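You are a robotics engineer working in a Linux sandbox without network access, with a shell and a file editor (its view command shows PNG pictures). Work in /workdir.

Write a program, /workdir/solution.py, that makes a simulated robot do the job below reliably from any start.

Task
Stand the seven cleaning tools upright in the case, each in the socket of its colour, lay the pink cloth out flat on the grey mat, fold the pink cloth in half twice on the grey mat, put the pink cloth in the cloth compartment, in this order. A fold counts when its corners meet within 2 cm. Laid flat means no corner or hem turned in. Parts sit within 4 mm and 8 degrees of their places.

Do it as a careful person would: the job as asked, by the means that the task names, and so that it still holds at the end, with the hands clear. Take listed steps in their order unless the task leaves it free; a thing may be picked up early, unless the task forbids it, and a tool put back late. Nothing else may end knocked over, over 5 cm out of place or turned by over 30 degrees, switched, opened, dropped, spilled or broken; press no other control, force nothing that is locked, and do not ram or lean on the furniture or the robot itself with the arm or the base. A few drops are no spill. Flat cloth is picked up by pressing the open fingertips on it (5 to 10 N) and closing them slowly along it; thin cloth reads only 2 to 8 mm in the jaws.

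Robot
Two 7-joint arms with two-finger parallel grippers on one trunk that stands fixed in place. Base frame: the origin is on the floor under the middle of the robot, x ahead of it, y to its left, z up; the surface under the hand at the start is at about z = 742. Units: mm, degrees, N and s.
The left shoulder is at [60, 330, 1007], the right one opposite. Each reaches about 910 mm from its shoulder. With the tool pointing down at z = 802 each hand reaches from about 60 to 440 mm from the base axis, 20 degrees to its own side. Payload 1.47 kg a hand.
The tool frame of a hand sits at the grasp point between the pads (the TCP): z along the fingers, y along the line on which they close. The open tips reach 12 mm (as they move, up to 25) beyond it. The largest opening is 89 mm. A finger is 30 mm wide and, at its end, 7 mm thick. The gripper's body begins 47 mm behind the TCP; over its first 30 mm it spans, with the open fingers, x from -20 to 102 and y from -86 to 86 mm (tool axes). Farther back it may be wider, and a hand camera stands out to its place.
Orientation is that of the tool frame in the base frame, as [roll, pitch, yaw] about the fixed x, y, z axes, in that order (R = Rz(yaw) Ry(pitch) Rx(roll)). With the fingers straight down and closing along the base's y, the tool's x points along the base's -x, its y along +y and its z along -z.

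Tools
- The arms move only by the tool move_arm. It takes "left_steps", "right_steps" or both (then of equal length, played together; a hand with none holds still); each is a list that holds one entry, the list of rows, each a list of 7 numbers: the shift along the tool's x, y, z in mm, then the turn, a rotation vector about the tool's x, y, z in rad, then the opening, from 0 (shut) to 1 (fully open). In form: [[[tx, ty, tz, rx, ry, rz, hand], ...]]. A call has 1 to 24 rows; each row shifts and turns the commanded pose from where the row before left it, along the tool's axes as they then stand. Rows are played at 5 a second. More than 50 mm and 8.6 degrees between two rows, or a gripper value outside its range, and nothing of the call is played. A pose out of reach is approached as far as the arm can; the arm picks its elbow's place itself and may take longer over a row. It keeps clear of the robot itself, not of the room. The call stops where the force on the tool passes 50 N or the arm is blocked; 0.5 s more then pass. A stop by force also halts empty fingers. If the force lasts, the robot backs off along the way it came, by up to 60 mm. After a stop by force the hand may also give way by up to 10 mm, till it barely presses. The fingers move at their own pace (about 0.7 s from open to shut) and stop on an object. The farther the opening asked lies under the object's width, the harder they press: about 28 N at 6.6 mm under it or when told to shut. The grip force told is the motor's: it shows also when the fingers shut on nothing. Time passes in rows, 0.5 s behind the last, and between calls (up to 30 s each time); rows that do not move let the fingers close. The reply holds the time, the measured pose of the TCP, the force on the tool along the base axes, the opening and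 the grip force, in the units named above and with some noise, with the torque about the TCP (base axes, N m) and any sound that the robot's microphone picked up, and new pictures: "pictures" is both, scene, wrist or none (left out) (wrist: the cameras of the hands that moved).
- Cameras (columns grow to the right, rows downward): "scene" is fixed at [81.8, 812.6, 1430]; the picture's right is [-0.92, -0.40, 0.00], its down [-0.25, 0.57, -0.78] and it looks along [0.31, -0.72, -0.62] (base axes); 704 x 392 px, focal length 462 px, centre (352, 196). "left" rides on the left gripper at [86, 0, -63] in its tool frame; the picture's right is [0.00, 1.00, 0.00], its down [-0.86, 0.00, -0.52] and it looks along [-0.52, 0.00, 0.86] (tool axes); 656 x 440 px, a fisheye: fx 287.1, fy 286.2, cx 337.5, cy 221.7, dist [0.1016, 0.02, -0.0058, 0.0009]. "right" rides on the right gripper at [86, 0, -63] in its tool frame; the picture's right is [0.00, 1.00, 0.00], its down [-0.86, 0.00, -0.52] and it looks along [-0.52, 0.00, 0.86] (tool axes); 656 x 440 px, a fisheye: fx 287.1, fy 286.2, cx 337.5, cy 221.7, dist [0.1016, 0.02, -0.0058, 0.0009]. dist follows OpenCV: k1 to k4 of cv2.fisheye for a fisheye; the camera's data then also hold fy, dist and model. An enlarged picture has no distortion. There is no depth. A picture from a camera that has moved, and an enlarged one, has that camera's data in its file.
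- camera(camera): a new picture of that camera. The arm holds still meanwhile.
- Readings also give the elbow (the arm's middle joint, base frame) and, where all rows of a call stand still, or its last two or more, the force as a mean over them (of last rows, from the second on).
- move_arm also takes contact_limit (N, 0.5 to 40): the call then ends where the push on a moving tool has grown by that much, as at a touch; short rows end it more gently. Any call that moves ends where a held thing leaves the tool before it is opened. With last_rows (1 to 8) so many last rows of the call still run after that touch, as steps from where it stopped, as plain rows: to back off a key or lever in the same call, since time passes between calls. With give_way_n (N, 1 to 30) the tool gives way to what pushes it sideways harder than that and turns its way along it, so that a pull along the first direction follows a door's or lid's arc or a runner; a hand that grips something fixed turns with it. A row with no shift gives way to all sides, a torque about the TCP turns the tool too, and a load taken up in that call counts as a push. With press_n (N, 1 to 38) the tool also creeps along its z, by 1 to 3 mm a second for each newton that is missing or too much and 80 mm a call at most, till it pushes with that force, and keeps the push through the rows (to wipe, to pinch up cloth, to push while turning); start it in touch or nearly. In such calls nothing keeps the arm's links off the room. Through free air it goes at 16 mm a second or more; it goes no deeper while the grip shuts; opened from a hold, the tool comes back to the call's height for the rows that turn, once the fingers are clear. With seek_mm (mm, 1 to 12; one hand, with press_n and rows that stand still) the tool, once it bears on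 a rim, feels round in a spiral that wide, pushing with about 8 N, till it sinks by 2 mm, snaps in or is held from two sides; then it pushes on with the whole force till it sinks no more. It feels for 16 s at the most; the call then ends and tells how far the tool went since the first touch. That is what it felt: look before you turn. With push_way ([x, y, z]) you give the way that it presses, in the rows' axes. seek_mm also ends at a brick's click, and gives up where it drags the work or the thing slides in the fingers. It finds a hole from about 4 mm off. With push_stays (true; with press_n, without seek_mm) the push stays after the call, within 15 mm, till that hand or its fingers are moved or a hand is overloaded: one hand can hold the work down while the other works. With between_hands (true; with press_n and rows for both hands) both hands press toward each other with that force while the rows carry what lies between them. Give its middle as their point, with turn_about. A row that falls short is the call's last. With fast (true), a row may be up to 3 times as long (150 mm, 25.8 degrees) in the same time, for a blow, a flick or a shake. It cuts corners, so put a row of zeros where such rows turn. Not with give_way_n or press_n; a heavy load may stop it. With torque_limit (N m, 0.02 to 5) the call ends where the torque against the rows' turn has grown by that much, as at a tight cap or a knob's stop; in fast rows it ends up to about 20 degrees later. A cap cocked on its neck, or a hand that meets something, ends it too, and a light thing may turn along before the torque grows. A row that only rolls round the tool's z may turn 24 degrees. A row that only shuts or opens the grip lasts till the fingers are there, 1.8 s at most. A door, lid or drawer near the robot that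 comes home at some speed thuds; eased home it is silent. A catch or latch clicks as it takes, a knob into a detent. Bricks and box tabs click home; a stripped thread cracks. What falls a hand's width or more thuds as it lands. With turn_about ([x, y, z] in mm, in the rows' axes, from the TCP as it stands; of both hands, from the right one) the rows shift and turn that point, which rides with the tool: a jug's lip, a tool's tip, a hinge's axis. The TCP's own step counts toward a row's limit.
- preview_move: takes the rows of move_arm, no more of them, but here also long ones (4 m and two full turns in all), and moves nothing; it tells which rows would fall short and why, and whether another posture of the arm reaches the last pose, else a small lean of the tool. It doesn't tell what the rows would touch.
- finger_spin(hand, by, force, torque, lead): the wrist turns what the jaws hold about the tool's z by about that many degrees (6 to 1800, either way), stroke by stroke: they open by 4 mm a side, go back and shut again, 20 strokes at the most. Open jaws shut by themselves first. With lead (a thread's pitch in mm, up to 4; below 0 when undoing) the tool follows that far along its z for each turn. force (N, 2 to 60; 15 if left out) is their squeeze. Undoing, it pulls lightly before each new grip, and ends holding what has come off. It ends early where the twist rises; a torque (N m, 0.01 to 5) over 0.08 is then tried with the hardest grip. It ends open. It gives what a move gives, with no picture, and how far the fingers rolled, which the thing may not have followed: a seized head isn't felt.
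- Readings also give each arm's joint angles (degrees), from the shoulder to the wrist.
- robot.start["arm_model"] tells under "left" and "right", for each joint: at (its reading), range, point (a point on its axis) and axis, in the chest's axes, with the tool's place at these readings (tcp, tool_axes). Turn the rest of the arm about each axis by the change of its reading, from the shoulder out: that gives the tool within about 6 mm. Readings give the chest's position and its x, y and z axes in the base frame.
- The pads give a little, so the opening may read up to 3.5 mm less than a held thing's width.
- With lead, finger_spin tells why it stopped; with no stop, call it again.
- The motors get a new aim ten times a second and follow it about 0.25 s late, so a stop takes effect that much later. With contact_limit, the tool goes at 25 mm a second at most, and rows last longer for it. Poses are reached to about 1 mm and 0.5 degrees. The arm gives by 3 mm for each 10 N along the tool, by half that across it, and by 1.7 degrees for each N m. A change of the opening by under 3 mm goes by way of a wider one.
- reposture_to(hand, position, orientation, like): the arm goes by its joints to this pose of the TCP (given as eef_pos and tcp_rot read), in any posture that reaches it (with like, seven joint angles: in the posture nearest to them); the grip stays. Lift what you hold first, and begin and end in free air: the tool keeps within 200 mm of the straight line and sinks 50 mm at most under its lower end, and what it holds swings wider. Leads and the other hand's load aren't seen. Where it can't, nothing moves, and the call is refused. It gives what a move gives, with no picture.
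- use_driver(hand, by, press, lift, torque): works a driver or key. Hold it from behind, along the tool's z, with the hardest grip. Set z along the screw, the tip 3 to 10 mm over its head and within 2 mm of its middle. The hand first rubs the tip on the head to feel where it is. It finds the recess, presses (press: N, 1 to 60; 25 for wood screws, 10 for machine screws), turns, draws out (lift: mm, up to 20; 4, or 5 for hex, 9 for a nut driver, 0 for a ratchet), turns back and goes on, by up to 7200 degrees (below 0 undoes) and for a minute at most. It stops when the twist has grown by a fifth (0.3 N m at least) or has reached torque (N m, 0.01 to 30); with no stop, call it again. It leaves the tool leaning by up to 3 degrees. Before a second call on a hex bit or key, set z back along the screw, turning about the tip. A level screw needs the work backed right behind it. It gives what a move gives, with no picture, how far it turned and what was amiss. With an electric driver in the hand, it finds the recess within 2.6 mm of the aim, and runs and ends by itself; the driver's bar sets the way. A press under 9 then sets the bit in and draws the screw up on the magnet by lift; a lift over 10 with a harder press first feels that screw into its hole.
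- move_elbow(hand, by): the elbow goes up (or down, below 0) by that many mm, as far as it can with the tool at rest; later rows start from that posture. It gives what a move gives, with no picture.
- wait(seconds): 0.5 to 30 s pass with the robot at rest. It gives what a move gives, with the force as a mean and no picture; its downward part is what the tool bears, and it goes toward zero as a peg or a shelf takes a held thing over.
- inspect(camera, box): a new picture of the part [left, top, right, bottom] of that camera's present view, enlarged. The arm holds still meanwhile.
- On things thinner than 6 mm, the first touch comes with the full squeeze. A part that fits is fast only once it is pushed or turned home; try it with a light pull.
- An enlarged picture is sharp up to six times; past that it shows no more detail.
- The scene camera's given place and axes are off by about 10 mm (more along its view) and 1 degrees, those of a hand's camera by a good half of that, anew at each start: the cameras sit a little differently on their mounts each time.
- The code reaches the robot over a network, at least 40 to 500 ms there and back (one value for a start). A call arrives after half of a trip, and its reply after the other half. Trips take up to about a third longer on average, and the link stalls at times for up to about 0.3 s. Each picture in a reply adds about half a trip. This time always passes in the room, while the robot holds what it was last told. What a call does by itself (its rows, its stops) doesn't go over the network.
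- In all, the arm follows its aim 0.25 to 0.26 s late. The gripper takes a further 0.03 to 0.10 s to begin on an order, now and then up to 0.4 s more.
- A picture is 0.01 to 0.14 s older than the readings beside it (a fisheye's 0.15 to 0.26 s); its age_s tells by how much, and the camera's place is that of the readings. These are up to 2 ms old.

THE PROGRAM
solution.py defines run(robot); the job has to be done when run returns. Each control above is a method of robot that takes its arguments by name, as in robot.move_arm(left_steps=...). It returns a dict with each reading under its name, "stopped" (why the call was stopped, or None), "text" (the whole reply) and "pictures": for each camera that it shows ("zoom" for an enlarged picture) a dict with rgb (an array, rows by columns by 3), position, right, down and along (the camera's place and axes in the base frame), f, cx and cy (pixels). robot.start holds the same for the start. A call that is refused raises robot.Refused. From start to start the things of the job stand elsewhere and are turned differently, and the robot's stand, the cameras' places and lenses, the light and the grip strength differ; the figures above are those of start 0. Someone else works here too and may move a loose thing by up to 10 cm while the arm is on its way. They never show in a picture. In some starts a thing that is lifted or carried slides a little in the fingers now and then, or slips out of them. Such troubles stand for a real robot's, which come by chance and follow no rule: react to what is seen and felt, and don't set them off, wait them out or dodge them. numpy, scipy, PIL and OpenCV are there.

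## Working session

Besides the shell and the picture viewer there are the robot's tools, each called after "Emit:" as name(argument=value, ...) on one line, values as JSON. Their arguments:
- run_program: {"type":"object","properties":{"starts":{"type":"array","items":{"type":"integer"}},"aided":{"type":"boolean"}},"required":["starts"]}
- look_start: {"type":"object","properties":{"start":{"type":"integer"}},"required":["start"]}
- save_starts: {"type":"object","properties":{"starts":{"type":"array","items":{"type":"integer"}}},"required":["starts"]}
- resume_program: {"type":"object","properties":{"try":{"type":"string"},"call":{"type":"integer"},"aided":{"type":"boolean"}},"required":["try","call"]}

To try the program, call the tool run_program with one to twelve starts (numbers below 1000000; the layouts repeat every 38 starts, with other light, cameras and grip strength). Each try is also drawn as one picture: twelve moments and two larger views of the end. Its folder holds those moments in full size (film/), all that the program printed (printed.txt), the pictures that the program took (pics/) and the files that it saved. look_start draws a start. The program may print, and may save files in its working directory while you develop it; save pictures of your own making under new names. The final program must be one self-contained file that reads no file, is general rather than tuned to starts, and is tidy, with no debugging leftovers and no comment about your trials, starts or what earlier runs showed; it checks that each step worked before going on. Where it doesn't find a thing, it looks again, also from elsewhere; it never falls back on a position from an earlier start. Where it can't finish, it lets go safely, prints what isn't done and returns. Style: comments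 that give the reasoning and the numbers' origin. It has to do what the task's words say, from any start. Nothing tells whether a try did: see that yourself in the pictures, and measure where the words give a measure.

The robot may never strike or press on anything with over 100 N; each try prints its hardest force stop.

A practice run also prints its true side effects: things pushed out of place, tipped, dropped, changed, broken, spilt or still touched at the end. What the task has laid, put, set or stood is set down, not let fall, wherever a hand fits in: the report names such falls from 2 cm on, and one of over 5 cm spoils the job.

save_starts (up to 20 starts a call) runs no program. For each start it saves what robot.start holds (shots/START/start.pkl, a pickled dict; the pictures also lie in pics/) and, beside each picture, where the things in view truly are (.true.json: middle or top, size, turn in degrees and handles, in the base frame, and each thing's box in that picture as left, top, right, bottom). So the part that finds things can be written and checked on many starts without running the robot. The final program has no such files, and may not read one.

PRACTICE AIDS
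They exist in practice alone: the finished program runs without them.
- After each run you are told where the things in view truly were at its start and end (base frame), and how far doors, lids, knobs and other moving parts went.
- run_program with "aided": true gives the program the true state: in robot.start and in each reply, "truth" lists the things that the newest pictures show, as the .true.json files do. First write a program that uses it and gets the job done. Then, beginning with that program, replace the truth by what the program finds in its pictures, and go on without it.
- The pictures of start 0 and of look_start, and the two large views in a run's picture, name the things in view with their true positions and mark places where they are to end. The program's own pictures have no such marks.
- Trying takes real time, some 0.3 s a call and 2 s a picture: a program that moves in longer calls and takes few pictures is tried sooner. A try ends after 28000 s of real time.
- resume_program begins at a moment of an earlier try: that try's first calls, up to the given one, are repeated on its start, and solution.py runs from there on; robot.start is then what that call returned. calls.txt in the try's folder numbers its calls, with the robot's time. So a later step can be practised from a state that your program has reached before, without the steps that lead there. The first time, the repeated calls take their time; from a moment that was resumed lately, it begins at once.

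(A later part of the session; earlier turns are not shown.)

```bash
cd /workdir; cat src/35_site.py src/40_tools.py
```

```text
# ------------------------------------------------------------------------------------------
# What stands where, and how much room a hand has among it
# ------------------------------------------------------------------------------------------
def finger_reach(gap):
    """How far the fingertips lie beyond the TCP; they swing back as they open."""
    return float(np.interp(gap, [0, 15, 30, 45, 60, 75, 89], [24.3, 25.2, 24.9, 23.4, 21, 17.2, 12.3]))


def corner_drop(tilt):
    """How far a fingertip's corner lies under its middle when the hand is tilted edgeways."""
    return 15 * abs(np.sin(np.radians(tilt)))


@lru_cache
def hand_points(hand, gap):
    """Points on the outside of the hand, in the tool's axes, from boxes round its parts."""
    pad, end, knuckle = gap / 2, finger_reach(gap), 52 + 0.38 * gap
    finger = [(-15, 15, pad, pad + 7, end - 15, end), (-15, 15, pad, pad + 13, end - 52, end - 15),
              (-9, 9, pad, pad + 23, end - 52, end - 28), (-10, 10, pad, (pad + 23 + knuckle) / 2, end - 60, end - 45),
              (-10, 10, pad, knuckle, end - 85, end - 58)]
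    boxes = [(box, 5) for box in finger] + [((a, b, -d, -c, e, f), 5) for a, b, c, d, e, f in finger]
    x, y, z = hand.camera_at
    boxes += [((-27, 27, -52, 52, -90, -47), 9), ((-56, 45, -50, 50, -290, -75), 20),
              ((x - 14, x + 28, y - 15, y + 15, z - 34, z + 10), 9), ((30, x, -6, 6, -115, z - 15), 12)]
    points = []
    for box, pitch in boxes:
        low, high = np.array(box[::2], float), np.array(box[1::2], float)
        lines = [np.linspace(a, b, int((b - a) / pitch) + 2) for a, b in zip(low, high)]
        solid = np.stack(np.meshgrid(*lines), axis=-1).reshape(-1, 3)
        points.append(solid[np.any((solid == low) | (solid == high), axis=1)])
    return np.concatenate(points)


class Site:
    """The latest knowledge of the table."""

    def __init__(self, rig):
        self.rig = rig
        self.case = self.mat = None
        self.tools = {}

    def socket(self, kind):
        """The tool as it is to stand."""
        return Tool(kind, at_height(self.case.to_base(kind.socket), CASE_FLOOR), UP)

    def packed(self, kind):
        tool = self.tools.get(kind)
        return tool is not None and tool.upright and length(tool.foot - self.socket(kind).foot) < 4

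    def on_table(self, points, margin=0.0):
        local = self.mat.to_local(points)
        return np.all((local > TABLE_FROM_MAT[0] + margin) & (local < TABLE_FROM_MAT[1] - margin), axis=-1)

    def ground(self, points):
        """The height of what a thing would rest on at these places."""
        def within(local, size):
            return np.all(np.abs(local) < size / 2, axis=-1)

        in_case = self.case.to_local(points)
        return np.select([within(in_case - COMPARTMENT_AT, COMPARTMENT_SIZE), within(in_case, CASE_SIZE),
                          within(self.mat.to_local(points), MAT_SIZE)], [CASE_FLOOR, CASE_TOP, MAT_Z], TABLE_Z)

    def case_distance(self, points):
        local = self.case.to_local(points)
        hollow = np.abs(local - COMPARTMENT_AT).max(axis=1) - COMPARTMENT_SIZE / 2
        solid = outside(*(np.abs(local) - CASE_SIZE / 2).T, points[:, 2] - CASE_TOP)
        return np.maximum(solid, np.minimum(-hollow, points[:, 2] - CASE_FLOOR))

    def fixed_clearance(self, points):
        """The least distance of these points from the table, the wall and the case."""
        wall = TABLE_FROM_MAT[1, 0] - self.mat.to_local(points)[:, 0].max()
        return min(points[:, 2].min() - TABLE_Z, wall, self.case_distance(points).min())

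    def tool_clearance(self, points, ignore=None):
        return min((tool.distance(points).min() for tool in self.tools.values() if tool.kind is not ignore),
                   default=np.inf)

    def clearance(self, points):
        return min(self.fixed_clearance(points), self.tool_clearance(points))

    def travel(self, hand, goal, gap=None, load=()):
        """Up, across and down, high enough to pass everything by 15 mm, also with the points
        of a load. The way across curves round the shoulder, where the arm can't go."""
        start = hand.pose
        points = np.concatenate([hand_points(hand, max(hand.gap, gap or 0)), start.to_local(np.reshape(load, (-1, 3)))])
        for height in min(start.tcp[2], goal.tcp[2]) + np.arange(0, 190, 10):
            ends = [[hand.heading(pose.tcp), length((pose.tcp - hand.shoulder)[:2]), max(pose.tcp[2], height),
                     wrap(pose.yaw, hand.heading(pose.tcp)), *pose.lean] for pose in (start, goal)]
            path = [Pose(at_height(hand.shoulder[:2] + radius * toward(heading), z), yaw, np.array(lean))
                    for heading, radius, z, yaw, *lean in np.linspace(*ends, 31)]
            if all(self.clearance(pose.to_base(points)) > 15 for pose in path):
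                break
        self.rig.move(hand.to(path[0], stride=25))
        self.rig.move(*(hand.to(pose, gap) for pose in path[10::10]), hand.to(goal, stride=30))

    def look_down(self, hand, place, distance=400, slant=0):
        self.rig.move(hand.to(hand.view_pose(at_height(place, TABLE_Z), distance, slant), OPEN))
        self.rig.settle()
        return hand.look()

    def search(self, hand, spot, name):
        """Looks at the table from one place after another on this hand's side."""
        for x, y in ((540, 220), (680, 300), (440, 150), (600, 60), (600, 450)):
            view = self.look_down(hand, (x, 80 + y * hand.side))
            found = spot(view)
            if found:
                return found
        raise Setback(f"the {name} was not found")

    def balance_white(self, hand):
        """The table round the case is neutral, so its colour is that of the light and camera."""
        view = hand.look()
        points = at_height(self.case.middle + 230 * toward(np.arange(0, 360, 2)), TABLE_Z)
        colours = np.stack([view.sample(channel, points) for channel in cv2.split(view.picture["rgb"])], axis=1)
        colours = colours[view.shows(points) & (colours.max(axis=1) < 250)].astype(float)
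        if len(colours) > 10:
            light = colours[colours.min(axis=1) >= np.median(colours.min(axis=1))]
            hand.white = np.clip(np.median(light / light.mean(axis=1, keepdims=True), axis=0), 0.85, 1.15)

    def calibrate(self, hand, views, doubt):
        """The given camera poses are off by more than the sockets' play. Seen from several
        sides and distances, the rings fix both the camera's true mount and the case."""
        sightings = []
        for distance, slant, twist in views:
            field = socket_field(self.case)
            self.rig.move(hand.to(hand.view_pose(field.mean(axis=0), distance, slant, twist, above=8)))
            self.rig.settle()
            if not sightings:
                self.balance_white(hand)
            view = hand.look_closely(field)
            rings = ring_middles(view, self.case)
            if len(rings) >= 3:
                sightings.append((view.picture, list(rings), view.project(at_height(list(rings.values()), CASE_TOP))))
        if len(sightings) < len(views) - 1:
            raise Setback("the rings were not seen well enough to calibrate")
        mount, case, errors = fit_mount(sightings, self.case, doubt)
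        if errors.max() > 2:
            raise Setback("the views of the rings disagree")
        hand.mount = mount
        return case

    def survey(self):
        """Finds case and mat, and calibrates both cameras."""
        rig, left, right = self.rig, self.rig.left, self.rig.right
        rig.rest(right)
        rig.rest(left)
        self.case = self.search(left, spot_case, "case")
        self.case = self.calibrate(left, ((380, 0, 0), (280, 0, 90), (220, -20, 0), (280, 0, -90), (330, 20, -20)), 30)
        rig.rest(left)
        self.calibrate(right, ((440, 15, 0), (400, 15, 70), (340, 0, 0), (400, 15, -70)), 1)
        self.mat = self.search(right, spot_mat, "mat")
        rig.rest(right)
        return True

    def follow_case(self, view):
        """Updates the case from the rings in a picture; tells whether they were about there."""
        rings = ring_middles(view, self.case)
        while rings:
            local, seen = np.array([kind.socket for kind in rings], float), np.array(list(rings.values()))
            # One or two rings can only confirm the case's place and trim it a little.
            shift = np.clip((seen - self.case.to_base(local)).mean(axis=0), -3, 3)
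            case = fit_frame(local, seen) if len(rings) > 2 else Frame(self.case.middle + shift, self.case.turn)
            errors = length(case.to_base(local) - seen)
            if errors.max() < 0.8:
                packed = [kind for kind in KINDS if self.packed(kind)]
                self.case = case
                self.tools.update({kind: self.socket(kind) for kind in packed})
                return True
            del rings[list(rings)[np.argmax(errors)]]
        return False

    def spot_tool(self, kind, views, least=0.35):
        """The tool as it best explains these pictures: packed, standing or lying. Or None."""
        matches = [colour_match(view.rgb, kind) for view in views]

        def best_two(scores):
            """A true place looks right from two sides, even if it is hidden from others."""
            return np.tensordot([0.4, 0.6], np.sort(scores, axis=0)[-2:], 1)

        def rated(foot, axis, lowest=0.0):
            foot, axis = (array.reshape(-1, 3) for array in np.broadcast_arrays(foot, axis))
            if not len(foot):
                return 0, None
            scores = best_two([Tool(kind, foot, axis).likeness(*seen, lowest) for seen in zip(views, matches)])
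            return scores.max(), Tool(kind, foot[np.argmax(scores)], axis[np.argmax(scores)])

        def coloured(points):
            return points[best_two([view.sample(match, points) for view, match in zip(views, matches)]) > 0.5]

        places = level_grid(self.mat.to_base(TABLE_FROM_MAT.mean(axis=0)), 480, 0, 3.0).reshape(-1, 3)
        places = places[self.on_table(places, -30)]
        places[:, 2] = self.ground(places)
        level = at_height(toward(np.arange(0, 360, 12)), 0)
        low = 0.35 * kind.body      # under the label's white letters
        packed = rated(self.socket(kind).foot + level_grid(np.zeros(2), 2, 0, 2.0), UP, CASE_TOP - CASE_FLOOR)
        standing = rated(coloured(places + low * UP) - low * UP, UP)
        lying = rated(coloured(places + kind.radius * UP)[:, None] - low * level, level)
        # The more freedom a guess has, the better it has to fit.
        score, tool = max((1.5 * packed[0], self.socket(kind)), standing, (lying[0] - 0.1, lying[1]),
                          key=lambda entry: entry[0])
        return tool if score > least else None

    def find_tools(self):
        """Looks the table over until all the tools are found, from more places if need be."""
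        hand, views = self.rig.left, []
        self.rig.rest(self.rig.right)
        self.rig.rest(hand)
        for places in (((-20, 580), (-90, 430), (-20, 280), (-90, 130)), ((60, -40), (160, 250), (160, 500))):
            views += [self.look_down(hand, self.mat.to_base(place), slant=-12) for place in places]
            if not self.follow_case(min(views, key=lambda view: length(view.position[:2] - self.case.middle))):
                self.case = self.search(hand, spot_case, "case")
            found = {kind: self.spot_tool(kind, views) for kind in KINDS}
            self.tools = {kind: tool for kind, tool in found.items() if tool}
            if all(found.values()):
                return

    def check_neighbours(self, view, tool):
        """Makes sure that no other tool has been put near this one since the table was seen."""
        for kind, known in self.tools.items():
            if kind is not tool.kind and not self.packed(kind) and length(known.foot - tool.foot) < 220:
                seen = self.spot_tool(kind, [view, view], 0.7)
                if seen and seen.upright and length(seen.foot - known.foot) > 20 and refit_tool(view, seen):
                    raise Setback(f"the {kind.name} has been moved")


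# ------------------------------------------------------------------------------------------
# Packing the tools
# ------------------------------------------------------------------------------------------
SOCKET_DEPTH = CASE_TOP - CASE_FLOOR
SIDE_ROOM = 5.0     # between each open finger and the tool; neighbours stand from 18 mm away
GOOD_CLEARANCE = 4.0


@dataclass(frozen=True)
class Grip:
    """A way to hold a tool: the fingertips at a height on it, and the hand tilted from its axis
    toward the camera's side, about the line on which the fingers close."""
    hand: Hand
    kind: Kind
    tilt: float
    height: float

    @classmethod
    def for_packing(cls, hand, kind, tilt):
        """With 22 mm of the pads on the tool, as long as that leaves 5 mm over the case."""
        return cls(hand, kind, tilt, max(kind.shoulder - 22, SOCKET_DEPTH + 5 + corner_drop(tilt)))

    @property
    def gap(self):
        return 2 * (self.kind.radius + SIDE_ROOM)

    def pose(self, tool, yaw):
        """The hand's pose on the upright tool."""
        return Pose.putting(TIP, tool.at(self.height), yaw, self.tilt * toward(yaw))


class Packer:
    """Takes the tools to their sockets."""

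    def __init__(self, site):
        self.site, self.rig = site, site.rig
        self.loads = {}     # for a hand that holds a tool: the tool and the hand's pose as taken

    # -------------------------------------------------------------------------- planning
    def room(self, hand, pose, points, kind):
        """The hand's clearance at a pose on a tool, if it can get there and lift from there.
        The fingers are meant to come close to case and table, so 2 mm are enough for those."""
        if not (hand.reaches(pose) and hand.reaches(pose + 120 * UP)):
            return -np.inf
        points = pose.to_base(points)
        fixed = self.site.fixed_clearance(points)
        return min(self.site.tool_clearance(points, kind), fixed if fixed < 2 else np.inf)

    def best_yaw(self, grip, tool):
        """The clearance and yaw of the roomiest way round that an upright tool can be held."""
        points, options = hand_points(grip.hand, grip.gap), []
        for twist in range(-112, 113, 7):
            yaw = grip.hand.heading(tool.foot) + twist
            room = self.room(grip.hand, grip.pose(tool, yaw), points, tool.kind)
            options.append((min(room, 14) - abs(twist) / 60, room, yaw))
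        return max(options)[1:]

    def choose_grip(self, tool):
        """The straightest grip with room and reach both at the tool and at its socket (or else
        the roomiest), and its clearance."""
        options = []
        for tilt, hand in itertools.product((0, 10, 20, -10, 30, -20, 38, 46), self.rig.hands):
            grip = Grip.for_packing(hand, tool.kind, tilt)
            options.append((grip, min(self.best_yaw(grip, at)[0] for at in (tool, self.site.socket(tool.kind)))))
            if options[-1][1] >= GOOD_CLEARANCE:
                break
        return max(options, key=lambda option: option[1])

    def choose_order(self, kinds):
        """The usual order; but a hand that has to lean out over the near sockets to reach the
        far ones must fill those first."""
        site, known = self.site, self.site.tools

        def tightest(order):
            site.tools, rooms = dict(known), [GOOD_CLEARANCE]
            for kind in order:
                rooms += [self.choose_grip(known[kind])[1]] if known[kind].upright else []
                site.tools[kind] = site.socket(kind)
            site.tools = known
            return min(rooms)

        def lateness(kind, weight):
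            return KINDS.index(kind) - weight * length(site.socket(kind).foot - self.rig.left.shoulder)

        if tightest(kinds) >= GOOD_CLEARANCE:
            return kinds
        return max((sorted(kinds, key=lambda kind: lateness(kind, weight)) for weight in (0, 0.03, 0.1, 1)), key=tightest)

    def free_places(self, kind):
        """Places on the bare table with 40 mm of room round them, the roomiest first."""
        site = self.site
        places = level_grid(site.mat.to_base(TABLE_FROM_MAT.mean(axis=0)), 400, TABLE_Z, 40).reshape(-1, 3)
        places = places[site.on_table(places, 60) & (site.ground(places) == TABLE_Z)]
        rooms = np.array([min(site.tool_clearance(place[None], kind), site.case_distance(place[None])[0],
                              site.mat.to_local(place)[1] - MAT_SIZE[1] / 2) for place in places])
        return [places[index] for index in np.argsort(-rooms) if rooms[index] > 40 + kind.radius]

    def grips_on_lying(self, tool, leans):
        """Each (grip, pose) with room on a lying tool. The fingers lean toward its foot by one
        of the given angles, with the camera toward its top (side 1) or toward its foot (-1)."""
        kind = tool.kind
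        for (side, lean), share, hand in itertools.product(leans, (0.7, 0.5), self.rig.hands):
            grip = Grip(hand, kind, side * (90 - lean), share * kind.shoulder)
            fingers = -np.sin(np.radians(lean)) * tool.axis - np.cos(np.radians(lean)) * UP
            past_axis = (kind.radius - 3 - corner_drop(lean)) / -fingers[2]
            pose = Pose.putting(TIP, tool.at(grip.height) + past_axis * fingers,
                                bearing(side * tool.axis), -lean * tool.axis[:2])
            if self.room(hand, pose, hand_points(hand, grip.gap), kind) > 2:
                yield grip, pose

    # -------------------------------------------------------------------------- moving
    def descend(self, hand, pose, heights):
        """Comes down on a pose in stages, each of which takes out what the last one missed.
        Going on downward keeps the play in the joints to one side."""
        for height in heights:
            self.rig.move(hand.to(pose + height * UP, stride=12))

    def held(self, hand):
        tool, pose = self.loads[hand]
        return tool.carried(pose, hand.pose)

    def take(self, grip, pose):
        """Takes a tool at about that pose. Someone may have moved it, or put another beside it,
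        so the hand looks again from just above and feels its way down."""
        site, rig, hand, kind = self.site, self.rig, grip.hand, grip.kind
        rig.rest(rig.other(hand))
        expected = site.tools[kind]
        over = expected.hull()[:, 2].max() + 20 + corner_drop(length(pose.lean)) - pose.to_base(TIP)[2]
        site.travel(hand, pose + over * UP, grip.gap)
        rig.settle()
        site.check_neighbours(hand.look(), expected)
        tool = refit_tool(hand.look_closely(expected.hull(30)), expected)
        if tool is None:
            raise Setback(f"the {kind.name} is no longer where it was")
        pose = pose.moved_with(expected.frame, tool.frame)
        self.descend(hand, pose, (over - 8, over - 14))
        if rig.move(hand.to(pose, stride=4), contact_limit=4) and hand.pose.tcp[2] > pose.tcp[2] + 4:
            raise Setback(f"the fingers met something on their way to the {kind.name}")
        rig.move(hand.to(gap=2 * kind.radius - 8, rows=2), hand.to(rows=2))
        if abs(hand.gap - 2 * kind.radius) > 4:
            raise Setback(f"the {kind.name} is not between the fingers")
        self.loads[hand] = tool.carried(pose, hand.pose), hand.pose
        del site.tools[kind]

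    def release(self, hand):
        tool, gap = self.held(hand), hand.gap + 2 * SIDE_ROOM
        del self.loads[hand]
        self.rig.move(hand.to(gap=gap), hand.to(rows=2))
        self.rig.move(hand.to(hand.pose + (tool.hull()[:, 2].max() + 30 - hand.tip[2]) * UP, stride=12))

    def set_down(self, hand, pose):
        """Lowers a held tool until it bears on what is under it, and lets go."""
        self.site.travel(hand, pose + 25 * UP, load=self.held(hand).hull())
        self.rig.move(hand.to(pose + -10 * UP, stride=2), contact_limit=3)
        self.release(hand)

    def insert(self, grip):
        site, rig, hand, kind = self.site, self.rig, grip.hand, grip.kind
        yaw = self.best_yaw(grip, site.socket(kind))[1]
        site.travel(hand, grip.pose(site.socket(kind), yaw) + (SOCKET_DEPTH + 30) * UP, load=self.held(hand).hull())
        # Seen from the same place, rings and tool share the camera's errors, which so cancel.
        rig.settle()
        if not site.follow_case(hand.look_closely(socket_field(site.case))):
            raise Setback("the case is no longer where it was")
        tool = refit_held(hand.look_closely(self.held(hand).hull(20)), self.held(hand), hand.pose)
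        if tool is None:
            raise Setback(f"the {kind.name} has shifted too far in the fingers")
        axis = tool.axis @ hand.pose.axes
        tilt = np.degrees(np.arctan2(axis[0], -axis[2]))
        home = Pose.putting(hand.pose.to_local(tool.foot), site.socket(kind).foot, yaw, tilt * toward(yaw))
        self.descend(hand, home + SOCKET_DEPTH * UP, (20, 12, 6))
        rig.move(hand.to(home + -8 * UP, stride=2), contact_limit=4)
        if hand.pose.tcp[2] - home.tcp[2] > 6:      # it bears on the rim or binds
            rig.move(hand.to(rows=3), press_n=8, seek_mm=4, push_way=(-UP @ hand.pose.axes).tolist())
        log('inserted', kind.name, hand.pose.tcp - home.tcp)
        if hand.pose.tcp[2] - home.tcp[2] > SOCKET_DEPTH / 2:
            raise Setback(f"the {kind.name} did not go into its socket")
        self.release(hand)
        site.tools[kind] = site.socket(kind)

    def stand_up(self, tool):
        """Stands a fallen tool on a free place. The hand can't go level so near the table, so
        it takes the tool at a slant and makes the quarter turn through the vertical. Where
        there is no room for that, the tool is first laid where there is."""
        kind, slants = tool.kind, ((1, 28), (-1, 45))
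        places = self.free_places(kind)
        for (grip, pose), place in itertools.product(self.grips_on_lying(tool, slants), places):
            room, yaw = self.best_yaw(grip, Tool(kind, place, UP))
            if room > 3 * GOOD_CLEARANCE:
                self.take(grip, pose)
                foot = grip.hand.pose.to_local(self.held(grip.hand).foot)
                return self.set_down(grip.hand, Pose.putting(foot, place, yaw, grip.tilt * toward(yaw)))
        steep = list(itertools.product((1, -1), (0, 20, -20)))
        for (grip, pose), place, turn in itertools.product(self.grips_on_lying(tool, steep), places, range(0, 360, 45)):
            axis = at_height(toward(turn), 0)
            laid = Tool(kind, place + kind.radius * UP - kind.height / 2 * axis, axis)
            goal = pose.moved_with(tool.frame, laid.frame) + (laid.foot[2] - tool.foot[2]) * UP
            if (self.room(grip.hand, goal, hand_points(grip.hand, grip.gap), kind) > GOOD_CLEARANCE
                    and any(self.grips_on_lying(laid, slants))):
                self.take(grip, pose)
                return self.set_down(grip.hand, goal)
        raise Setback(f"there is no way to stand the {kind.name} up")

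    def let_go(self):
        """Puts back what a hand still holds, and takes the hands clear."""
        for hand in self.rig.hands:
            if hand in self.loads and hand.gap > hand.asked_gap + 3:
                self.set_down(hand, self.loads[hand][1])
            self.loads.pop(hand, None)
            if hand.tip[2] < TABLE_Z + 120:
                self.rig.move(hand.to(gap=max(hand.gap + 6, hand.asked_gap)), hand.to(hand.pose + 60 * UP, stride=12))
            self.rig.rest(hand)

    def step(self):
        """Looks the table over and packs what is loose. Tells whether all was packed already."""
        site = self.site
        site.find_tools()
        loose = [kind for kind in KINDS if kind in site.tools and not site.packed(kind)]
        if not loose and len(site.tools) < len(KINDS):
            raise Setback("not found: " + ", ".join(kind.name for kind in KINDS if kind not in site.tools))
        for kind in self.choose_order(loose):
            tool = site.tools[kind]
            if not tool.upright:
                self.stand_up(tool)
                break
            grip, room = self.choose_grip(tool)
            if room <= 0:
                raise Setback(f"there is no room to pack the {kind.name}")
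            self.take(grip, grip.pose(tool, self.best_yaw(grip, tool)[1]))
            self.insert(grip)
        return not loose
```

```bash
cd /workdir; cat w/dev.py w/js.sh w/film.sh
```

```text
# ---- development hooks (not part of the final program)
import builtins, time as _time, traceback, pickle, json as _json
np.set_printoptions(precision=1, suppress=True, linewidth=250)
_log = open('log.txt', 'w'); TRUTH = {}; _N = [0]; _T0 = _time.time(); _SIM=[0]
def log(*a): builtins.print('[%d %.0fs]' % (_N[0], _SIM[0]), *[round(float(v),2) if isinstance(v,(float,np.floating)) else v for v in a], file=_log, flush=True)
def print(*a, **k): log('PRINT', *a)
class Spy:
    def __init__(s, robot):
        s._r = robot; s.Refused = robot.Refused; s.start = dict(robot.start); s._note(robot.start)
        if s.start.get('time_s') != 0.0:
            s.start = dict(s.wait(seconds=0.5)); s.start['pictures'] = {c: s.camera(camera=c)['pictures'][c] for c in ('left', 'right')}
    def _note(s, r):
        for t in r.get('truth') or []: TRUTH[t['name']] = t
        _SIM[0] = r.get('time_s', _SIM[0])
    def __getattr__(s, name):
        def call(**kw):
            t = _time.time(); r = getattr(s._r, name)(**kw); _N[0] += 1; s._note(r)
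            if name in ('move_arm', 'reposture_to', 'move_elbow'):
                hs = [h for h in ('left', 'right') if h + '_steps' in kw or kw.get('hand') == h]
                log('  .', name[-5:], len(kw.get(hs[0] + '_steps', [[]])[0]), {k: v for k, v in kw.items() if 'steps' not in k and name == 'move_arm'} or '', '%.0fr' % (_time.time() - t),
                    *['%s %s F%s%s g%.1f/%.0f J%s' % (h[0].upper(), np.array(r[h + '_eef_pos']), np.array(r[h + '_force']), ' M%s rot%s' % (np.rint(100 * np.array(r[h + '_moment']) @ Rotation.from_euler('xyz', r[h + '_tcp_rot'], degrees=True).as_matrix()).astype(int), np.degrees(np.arcsin(Rotation.from_euler('xyz', r[h + '_tcp_rot'], degrees=True).as_matrix()[2, :2]))) if 'press_n' in kw else '', r[h + '_finger_gap'], r[h + '_grasp_force'], np.round(r[h + '_joint angles']).astype(int)) for h in hs], r['text'].split('time_s')[0].strip()[:260].replace('\n', ' '), (r['stopped'] or '')[:110])
            return r
        return call
def ctruth():
    t = TRUTH.get('pink cloth'); return np.array(t['own_corners']) if t else np.zeros((0, 3))
_seen = Outline.seen.__func__
def _draw(o):
    view, middle, half, z, n, C = o._dev; pitch = half / 250
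    im = view.resample(view.rgb, level_grid(middle, half, z, pitch)); im = np.ascontiguousarray((255 * np.clip(im / 255,0,1) ** .75).astype('u1').transpose(1, 0, 2)[::-1, ::-1, ::-1])
    px = lambda p: tuple(np.rint(250 - (np.array(p)[:2] - middle[:2])[::-1] / pitch).astype(int).tolist())
    for p, h in zip(o.points[::8], o.heights[::8]):
        if h > 3: cv2.circle(im, px(p), 2, (255, 100, 0) if h < 11 else (0, 0, 255), -1)
    for i, c in enumerate(C):
        p = px(view.on_level(view.project(c), z)); cv2.circle(im, p, 7, (0, 255, 255), 1); cv2.putText(im, str(i) + ('^%d' % (c[2] - 742) if c[2] > 746 else ''), (p[0] - 20, p[1] - 9), 0, .7, (0, 255, 255), 2)
    for c in o.corners:
        if c.promise > .03: cv2.circle(im, px(c.at), 2, (0, 255, 0), -1); cv2.putText(im, '%d' % (100 * c.promise), px(c.at + 25 * pitch * c.sides.sum(0)), 0, .7, (0, 255, 0), 2)
    del o.__dict__['corners']
    for p in getattr(o, '_marks', []):
        for y in (-27, 27): cv2.line(im, px(p.to_base([-15, y, 24])), px(p.to_base([15, y, 24])), (255, 255, 255), 2)
    cv2.imwrite('%s%04d.png' % ('o' if half > 150 else 'c', n), im)
def _seen2(cls, view, middle, half, z=MAT_Z):
    o = _seen(cls, view, middle, half, z)
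    if half > 400 or o is None: return o
    o._dev = view, middle, half, z, _N[0], ctruth(); _draw(o)
    pickle.dump(dict(pic={k: v for k, v in view.picture.items() if k != 'rgb'}, png=cv2.imencode('.png', view.picture['rgb'])[1], position=view.position, axes=view.axes, middle=middle, half=half, z=z, truth=ctruth(), open=TRUTH.get('pink cloth', {}).get('lies_open')), open('o%04d.pkl' % _N[0], 'wb'))
    if half > 150: log('outline area', o.share, 'open', TRUTH.get('pink cloth', {}).get('lies_open'), 'top', TRUTH.get('pink cloth', {}).get('top_z'), 'truth', ctruth().astype(int).tolist())
    return o
Outline.seen = classmethod(_seen2)
_fit_mount = fit_mount
def fit_mount(s, c, d):
    r = _fit_mount(s, c, d); log('mount', np.round(r[0], 2).tolist(), r[1].middle, r[1].turn, 'err', np.round(r[2], 2).tolist(), [len(x[1]) for x in s]); return r
def _hook(obj, name, after):
    f = getattr(obj, name) if not isinstance(obj, dict) else obj[name]
    def g(*a, **k):
        r = f(*a, **k); after(r, *a, **k); return r
    if isinstance(obj, dict): obj[name] = g
    else: setattr(obj, name, g)
def terr(t): return None if t is None else str((t.at(t.kind.height / 2) - TRUTH[t.kind.name]["centre"]) if t.kind.name in TRUTH else t.foot) + ("" if t.upright else "LYING" + str(t.axis))
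_hook(Site, 'spot_tool', lambda r, s, k, v, *a: a or log('  spot', k.name, len(v), terr(r)))
_hook(Site, 'follow_case', lambda r, s, v: log('  case', r, len(ring_middles(v, s.case)), s.case.middle, s.case.turn))
_hook(globals(), 'refit_tool', lambda r, v, t: log('  refit', t.kind.name, r and r.foot - t.foot, terr(r)))
_hook(globals(), 'refit_held', lambda r, v, t, p: log('  held', t.kind.name, r and (r.foot - t.foot) @ p.axes))
_hook(Packer, 'choose_grip', lambda g, s, t: None)

def _pre(obj, name, before):
    f = getattr(obj, name)
    def g(*a, **k): before(*a, **k); return f(*a, **k)
    setattr(obj, name, g)
_pre(Packer, 'take', lambda s, g, p: log('grip', g.kind.name, g.hand.name[0], g.tilt))
def shot(v, tag='t'): cv2.imwrite('%s%04d.png' % (tag, _N[0]), np.asarray(v.picture['rgb'])[..., ::-1])
def tipshot(hand): hand.rig.settle(); shot(hand.look_closely(hand.pose.to_base(TIP + np.array([[0, -55, -30], [30, 75, 45]]))))
def sceneshot(site, pts):
    rig=site.rig
    if not hasattr(site,'sv'): site.sv=View(rig.robot.camera(camera='scene')['pictures']['scene'],np.zeros(6))
    p=np.clip(site.sv.project(pts),0,site.sv.size-1); shot(View(rig.robot.inspect(camera='scene',box=[int(v) for v in (*p.min(0),*p.max(0))])['pictures']['zoom'],np.zeros(6)),'s')
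def _after_pinch(r, s, poses, *a, **k):
    for h in poses:
        tipshot(h); log('pinched', h.name[0], h.gap, 'corner', min((h.pose.to_local(c) - TIP for c in ctruth()), key=length, default=None))
def _mark(s, hold, o, *a):
    o._marks = list(hold.poses.values()); _draw(o)
def cspread():
    C = ctruth(); return sorted(int(length(a - b)) for a, b in itertools.combinations(C, 2) if length(a - b) < 120), (C[:, 2] - 742).tolist()
_hook(Handler, 'gather', _after_pinch)
_pre(Handler, 'hover', _mark)
_hook(Outline, 'measure_heights', lambda r, o, *a: _draw(o))
_hook(Handler, 'stretch', lambda r, s, h, *a: log('taut', *[length(np.subtract(*(p.to_base(TIP) for p in x.poses.values()))) for x in (h, r)]))
def stage(site, name, hands=None, pic=False):
    rig = site.rig; hands = hands or rig.hands
    if pic:
        T = np.array([h.tip for h in hands]); sceneshot(site, np.r_[T + [120, 120, 20], T - [120, 120, -20], at_height(T + [120, 120, 0], 742), at_height(T - [120, 120, 0], 742)])
    else: rig.robot.camera(camera='scene')
    C = ctruth(); log('STAGE', name, cspread()[0], 'top', TRUTH['pink cloth']['top_z'] - 742, *[h.name[0] + str(length(C - h.tip).astype(int)) for h in hands], (C - [0, 0, 742]).astype(int).tolist())
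#!/bin/bash
# js.sh NNN 'extra regex' : one compact block per try
cd /workdir; date
for d in runs/$1*; do echo "== ${d#runs/}"; grep -E "PRINT|FOLDED|STOWED|TIME|Trace|Error${2:+|$2}" $d/log.txt | sed -E 's/J\[[^]]*\]//g; s/np.float64//g; s/array//g; s/([0-9]\.[0-9]{2})[0-9]+/\1/g; s/([0-9]{2})\.[0-9]*/\1/g; s/\.0?([], ])/\1/g; s/ +/ /g; s/, /,/g; s/\[ /[/g; s/ \]/]/g; s/ [0-9]+s\]/]/; s/PRINT //; s/left/L/g; s/right/R/g' | cut -c1-${W:-150}; done
#!/bin/bash
# film.sh cols width kinds runglob... -> w/a.png of saved o/c/t pictures in order
cd /workdir; c=$1; w=$2; k=$3; shift 3; python3 w/mont.py $c $w $(for r in "$@"; do for d in runs/$r; do ls $d/[$k]0*.png | awk -F/ '{print substr($NF,2) " " $0}' | sort | cut -d' ' -f2 | tail -${T:-999}; done; done)
```

```bash
cd /workdir; W=200 w/js.sh 058 'far|anchor|apex|taut' | head -120; cat w/t9.py w/t10.py w/t4.py
```

```text
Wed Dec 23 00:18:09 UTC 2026
== 058_start1
[69] anchor R 1 [546 -53]
[87] far [((0.38),([254,7.7]),([82,144]))] []
[97] far [((0.4),([250,-30]),([80 ,68]))] []
[106] far [] []
[107] Setback: the second hand found no place on the cloth
[130] anchor R -1 [604 -178]
[148] far [((0.38),([71,40]),([17,18]))] []
[157] far [] []
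[166] far [((0.26),([82,45]),([14,94]))] [(1.02),(-0.05)]
[167] Setback: the second hand found no place on the cloth
[177] TIME
== 058_start18
[71] anchor R -1 [500 -144]
[89] far [((0.79),([260 ,1.5]),([127,142]))] [(-0.69),(-0.72)]
[102] taut 300 289
[111] apex 0.63 167 [-0 1] 1.1
[111] apex 0.54 223 [0.2 1] 0.03
[111] apex 0.47 52 [0.7 0.7] 0.82
[111] apex 0.45 313 [0.4 0.8] 0.98
[123] taut 245 213
[164] taut 234 234
[204] taut 221 239
[218] TIME
== 058_start22
[71] anchor R 1 [571 -32]
[90] far [] []
[99] far [] []
[108] far [((0.65),([114,24]),([44 ,111])),((0.06),([119,80]),([9.5,20]))] [(0.41),(-0.57),(0.11),(0.4)]
[112] Setback: the cloth is no longer where it was
[137] anchor R 1 [416 -155]
[154] far [((0.66),([210,-65]),([155 ,198])),((0.2),([210,99]),([180,10])),((0.15),([218 ,86]),([11,18]))] [(-0.61),(-0.63)]
[158] Setback: the cloth is no longer where it was
[183] anchor R -1 [605 -250]
[192] TIME
== 058_start24
[73] anchor R 1 [619 -33]
[92] far [((0.66),([234,-82]),([42,196])),((0.51),([242,-41]),([21 ,41]))] [(-0.56),(-0.28)]
[104] taut 300 257
[113] apex 0.81 165 [1 -0.1] 0.54
[113] apex 0.75 227 [1 0.1] 0.06
[113] apex 0.39 296 [0.9 0.3] 0.37
[113] apex 0.23 13 [1 0.2] 0.86
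[113] apex 0.22 14 [-0.4 0.8] 0.21
[126] taut 245 211
[153] anchor R 1 [664 -25]
[170] far [((0.26),([273,-31]),([105,106]))] []
[179] far [((0.73),([276,-87]),([168 ,53]))] [(-0.48)]
[190] Setback: stopped in row 10 (L hand): the held thing L the tool; the commanded pose is now the measured one
[201] TIME
== 058_start27
[71] anchor R 1 [603 -113]
[89] far [((0.69),([255,-49]),([137 ,126]))] [(-0.6),(-0.63)]
[102] taut 300 277
[111] apex 0.71 293 [0.9 0.4] 0.86
[111] apex 0.62 231 [1 0.2] 0.08
[123] taut 245 242
[163] taut 230 234
[176] TIME
== 058_start34
[70] anchor R 1 [559 -45]
[88] far [((0.83),([259,-41]),([150,124]))] [(-0.75),(-0.78)]
[102] taut 300 276
[111] apex 0.64 220 [1 0.1] 0.03
[111] apex 0.56 292 [1 0.1] 1.19
[111] apex 0.45 10 [-0.4 0.9] 0.05
[111] apex 0.39 30 [0.9 0.7] 1.25
[111] apex 0.33 283 [-0.4 1] 1.26
[123] taut 245 214
[163] taut 233 238
[176] TIME
== 058_start4
[70] anchor L 1 [673 65]
[92] far [] []
[101] far [] []
[110] far [((0.42),([205,139]),([176,21]))] [(-0.22),(-0.31)]
[122] taut 300 283
[131] apex 0.73 228 [1 0.2] 0.04
[131] apex 0.55 45 [0.8 0.6] 0.19
[131] apex 0.23 288 [0.7 0.5] 0.55
[131] apex 0.22 30 [0.9 -0.6] 0.19
[143] taut 245 216
[169] anchor R 1 [472 58]
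[186] far [((0.34),([296,-78]),([154,11])),((0.15),([288,-86]),([11 ,117]))] []
[187] TIME
== 058_start7
[71] anchor R 1 [611 -31]
[90] far [((0.76),([296,-68]),([145,58]))] [(-0.71),(-0.23)]
[102] taut 300 308
[112] apex 0.4 22 [1 -0] 0.19
[112] apex 0.37 239 [1 -0.3] 0.15
[112] apex 0.35 24 [-0.5 0.9] 0.06
[124] taut 245 240
[164] taut 237 251
[178] TIME
== 058_start9
[70] anchor R 1 [520 -40]
[88] far [((0.8),([267,-72]),([71,54]))] [(-0.75),(-0.17)]
[101] taut 300 276
[111] apex 0.59 217 [1 0.1] 0.05
[111] apex 0.54 278 [-0.2 1] 1.06
[111] apex 0.5 39 [0.8 0.7] 0.13
[111] apex 0.41 193 [1 0.1] 1.46
[111] apex 0.38 12 [-0.6 0.8] 0.08
[111] apex 0.37 284 [0.9 0.1] 1.16
[124] taut 245 204
[150] anchor R 1 [375 -98]
[167] far [((0.59),([274,77]),([21,179]))] [(-0.47),(-0.5)]
[180] taut 300 296
[189] apex 0.77 193 [1 0.1] 0.07
[189] apex 0.42 315 [0.7 0.8] 0.12
[189] apex 0.36 39 [0.4 0.8] 0.66
[189] apex 0.22 302 [-0.3 0.9] 1.14
[196] TIME
from t8 import *
import sol
def go(s,anchor=None):
    site=dry(s); site.tools={k:site.socket(k) for k in KINDS}; f=Folder(site); M=site.mat.to_base; out=[]; rig=site.rig
    sol.log=lambda *a: out.append(' '.join('%.0f'%v if isinstance(v,float) else str(np.round(v).astype(int)) if isinstance(v,(list,np.ndarray)) else str(v) for v in a)) if a[0][:4] in ('fold','stow','anch','pull') else None
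    sol.Outline.still_in=lambda *a: True; sol.Hand.look=sol.Hand.look_closely=lambda *a: None
    f.bare_strip=lambda *a:(2.,2.)
    G=[]; lay=f.lay
    def lay2(h,g,p): G.append(g); out.append('@%s/%d'%(np.round(g.middle-site.mat.middle).astype(int),wrap(g.turn))); lay(h,g,p); out.append(str([int(length(x.pose.lean)) for x in h.poses]))
    f.lay=lay2
    def seen(*a): out.append('clr%d'%arm_clearance({h:h.pose for h in rig.hands},89)); return poly(G[-1].to_base([(60,-70),(150,-80),(230,0),(150,80),(60,70)]))
    sol.Outline.seen=seen
    def look(hand,**k):
        A=G[-1].to_local(rig.other(hand).tip); m=np.array([1,np.sign(A[1])]); A=A*m+(20,15); B=A+250*toward(-45); P=np.array([B,A,B+200*toward(-135)])*m
        out.append('clr%d'%arm_clearance({h:h.pose for h in rig.hands},89)); return poly(G[-1].to_base(P[::int(m[1])]))
    f.look=look
    t=time.time(); T=truth(s)['pink cloth']; c=np.array(T['own_corners'][3][:2]); b=bearing(np.array(T['centre'][:2])-c)
    def step(fn):
        try: fn()
        except (Setback,IndexError) as e: out.append('SETBACK %s'%e); f.let_go()
        rig.rest(rig.left); out.append('|')
    step(lambda:f.open_up(poly(np.array([c,c+75*toward(b-45)]+[c+105*toward(b)+75*toward(b+a) for a in range(-110,111,10)]+[c+75*toward(b+45)]))))
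    if len(G)<3: out.append('FEW'); G.append(Frame(M((40,0)),180))
    step(lambda:f.lay_by_end(poly(G[-1].to_base([(185,-135),(185,135),(-10,135),(-60,0),(-10,-135)]))) or out.append('NOEND'))
    S=rectangle(-70,190,137)
    def pl(g,sh,t): o=poly(g.to_base(S+(sh,0))); f.pull(o,o.side_before(g.turn+t)); out.append(str([int(length(x.pose.lean)) for x in rig.hands]))
    for g in G[-2:]: step(lambda:pl(g,0,180)); step(lambda:pl(g,60,0))
    step(lambda:f.fold_once(poly(G[2].to_base(rectangle(-80,195,137)))))
    step(lambda:f.fold_again(poly(G[-1].to_base(OBLONG))))
    step(lambda:f.stow(poly(G[-1].to_base(PACKET))))
    print(s,site.mat.middle,' '.join(out).replace('  ',' ').replace('[ ','['),'sim %d cpu %d'%(rig.robot.n,time.time()-t))
for s in map(int,sys.argv[1:]): go(s)
import sys; args=sys.argv[1:]; sys.argv=sys.argv[:1]
from t9 import *
def why(self,poses,gap=0):
    o=[]
    for hand,pose in poses.items():
        if not hand.reaches(pose): o.append(hand.name[0]+'reach')
        if abs(wrap(pose.yaw-hand.heading(pose.tcp)))>WRIST_TURN-14: o.append(hand.name[0]+'wrist')
        if self.site.clearance((pose+6*UP).to_base(hand_points(hand,gap)))<5: o.append(hand.name[0]+'room')
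    if len(poses)>1 and arm_clearance(poses,gap)<=15: o.append('arms%d'%arm_clearance(poses,gap))
    return '+'.join(o) or 'ok'
ch=Handler.choose
def choose(self,plans,path,purpose):
    plans=list(plans)
    try: return ch(self,plans,path,purpose)
    except NoRoom:
        print('NOROOM',purpose,len(plans))
        for c,h,g in sorted(plans,key=lambda p:p[0])[:5]:
            o=[]
            for st in (path[0],*path[-2:]):
                try: o.append(why(self,h.at(g,*st)))
                except Setback as e: o.append(str(e)[4:26])
            print('   %.1f turn %d'%(c,g.turn),[int(p.yaw) for p in h.moved(g).poses.values()],o)
        raise
Handler.choose=choose
pi=Handler.pinches
def pinches(self,options,*a):
    options={h:list(o) for h,o in options.items()}; r=list(pi(self,options,*a))
    if not r and len(options)>1 and sys._getframe(1).f_code.co_name=='join': print('NOPINCH',[(h.name,o[0][1].tcp.round()) for h,o in options.items()],[why(self,dict(zip(options,[p for _,p in c])),54) for c in itertools.product(*options.values())])
    return r
Handler.pinches=pinches
for s in map(int,args): go(s)
import sys,pickle,time,types; sys.path.insert(0,'/workdir/w')
from sol import *; from tab import truth
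def fake(s):
    d=pickle.load(open(f'/workdir/shots/{s}/start.pkl','rb')); T=truth(s); rig=Rig(types.SimpleNamespace(start=d)); site=Site(rig)
    C=T['black kit case']; site.case=Frame(np.array(C['centre'][:2]),C['yaw']); site.mat=Frame(np.array(T.get('grey mat',{'top':[660,-255]})['top'][:2],float),0)
    site.tools={k:Tool(k,at_height(T[k.name]['centre'],T[k.name]['foot_top_z'][0]),UP) for k in KINDS if k.name in T}; return site
if __name__=='__main__':
  for s in range(38):
    site=fake(s); p=Packer(site); out=[]; t=time.time()
    for k in p.choose_order(list(site.tools)):
        try: g,r=p.choose_grip(site.tools[k]); out.append('%s-%s%d:%.0f'%(k.name[0],g.hand.name[0],g.tilt,r) if r<7 else '')
        except Setback: out.append('NONE')
        site.tools[k]=site.socket(k)
    print(s,*out,end='|')
```

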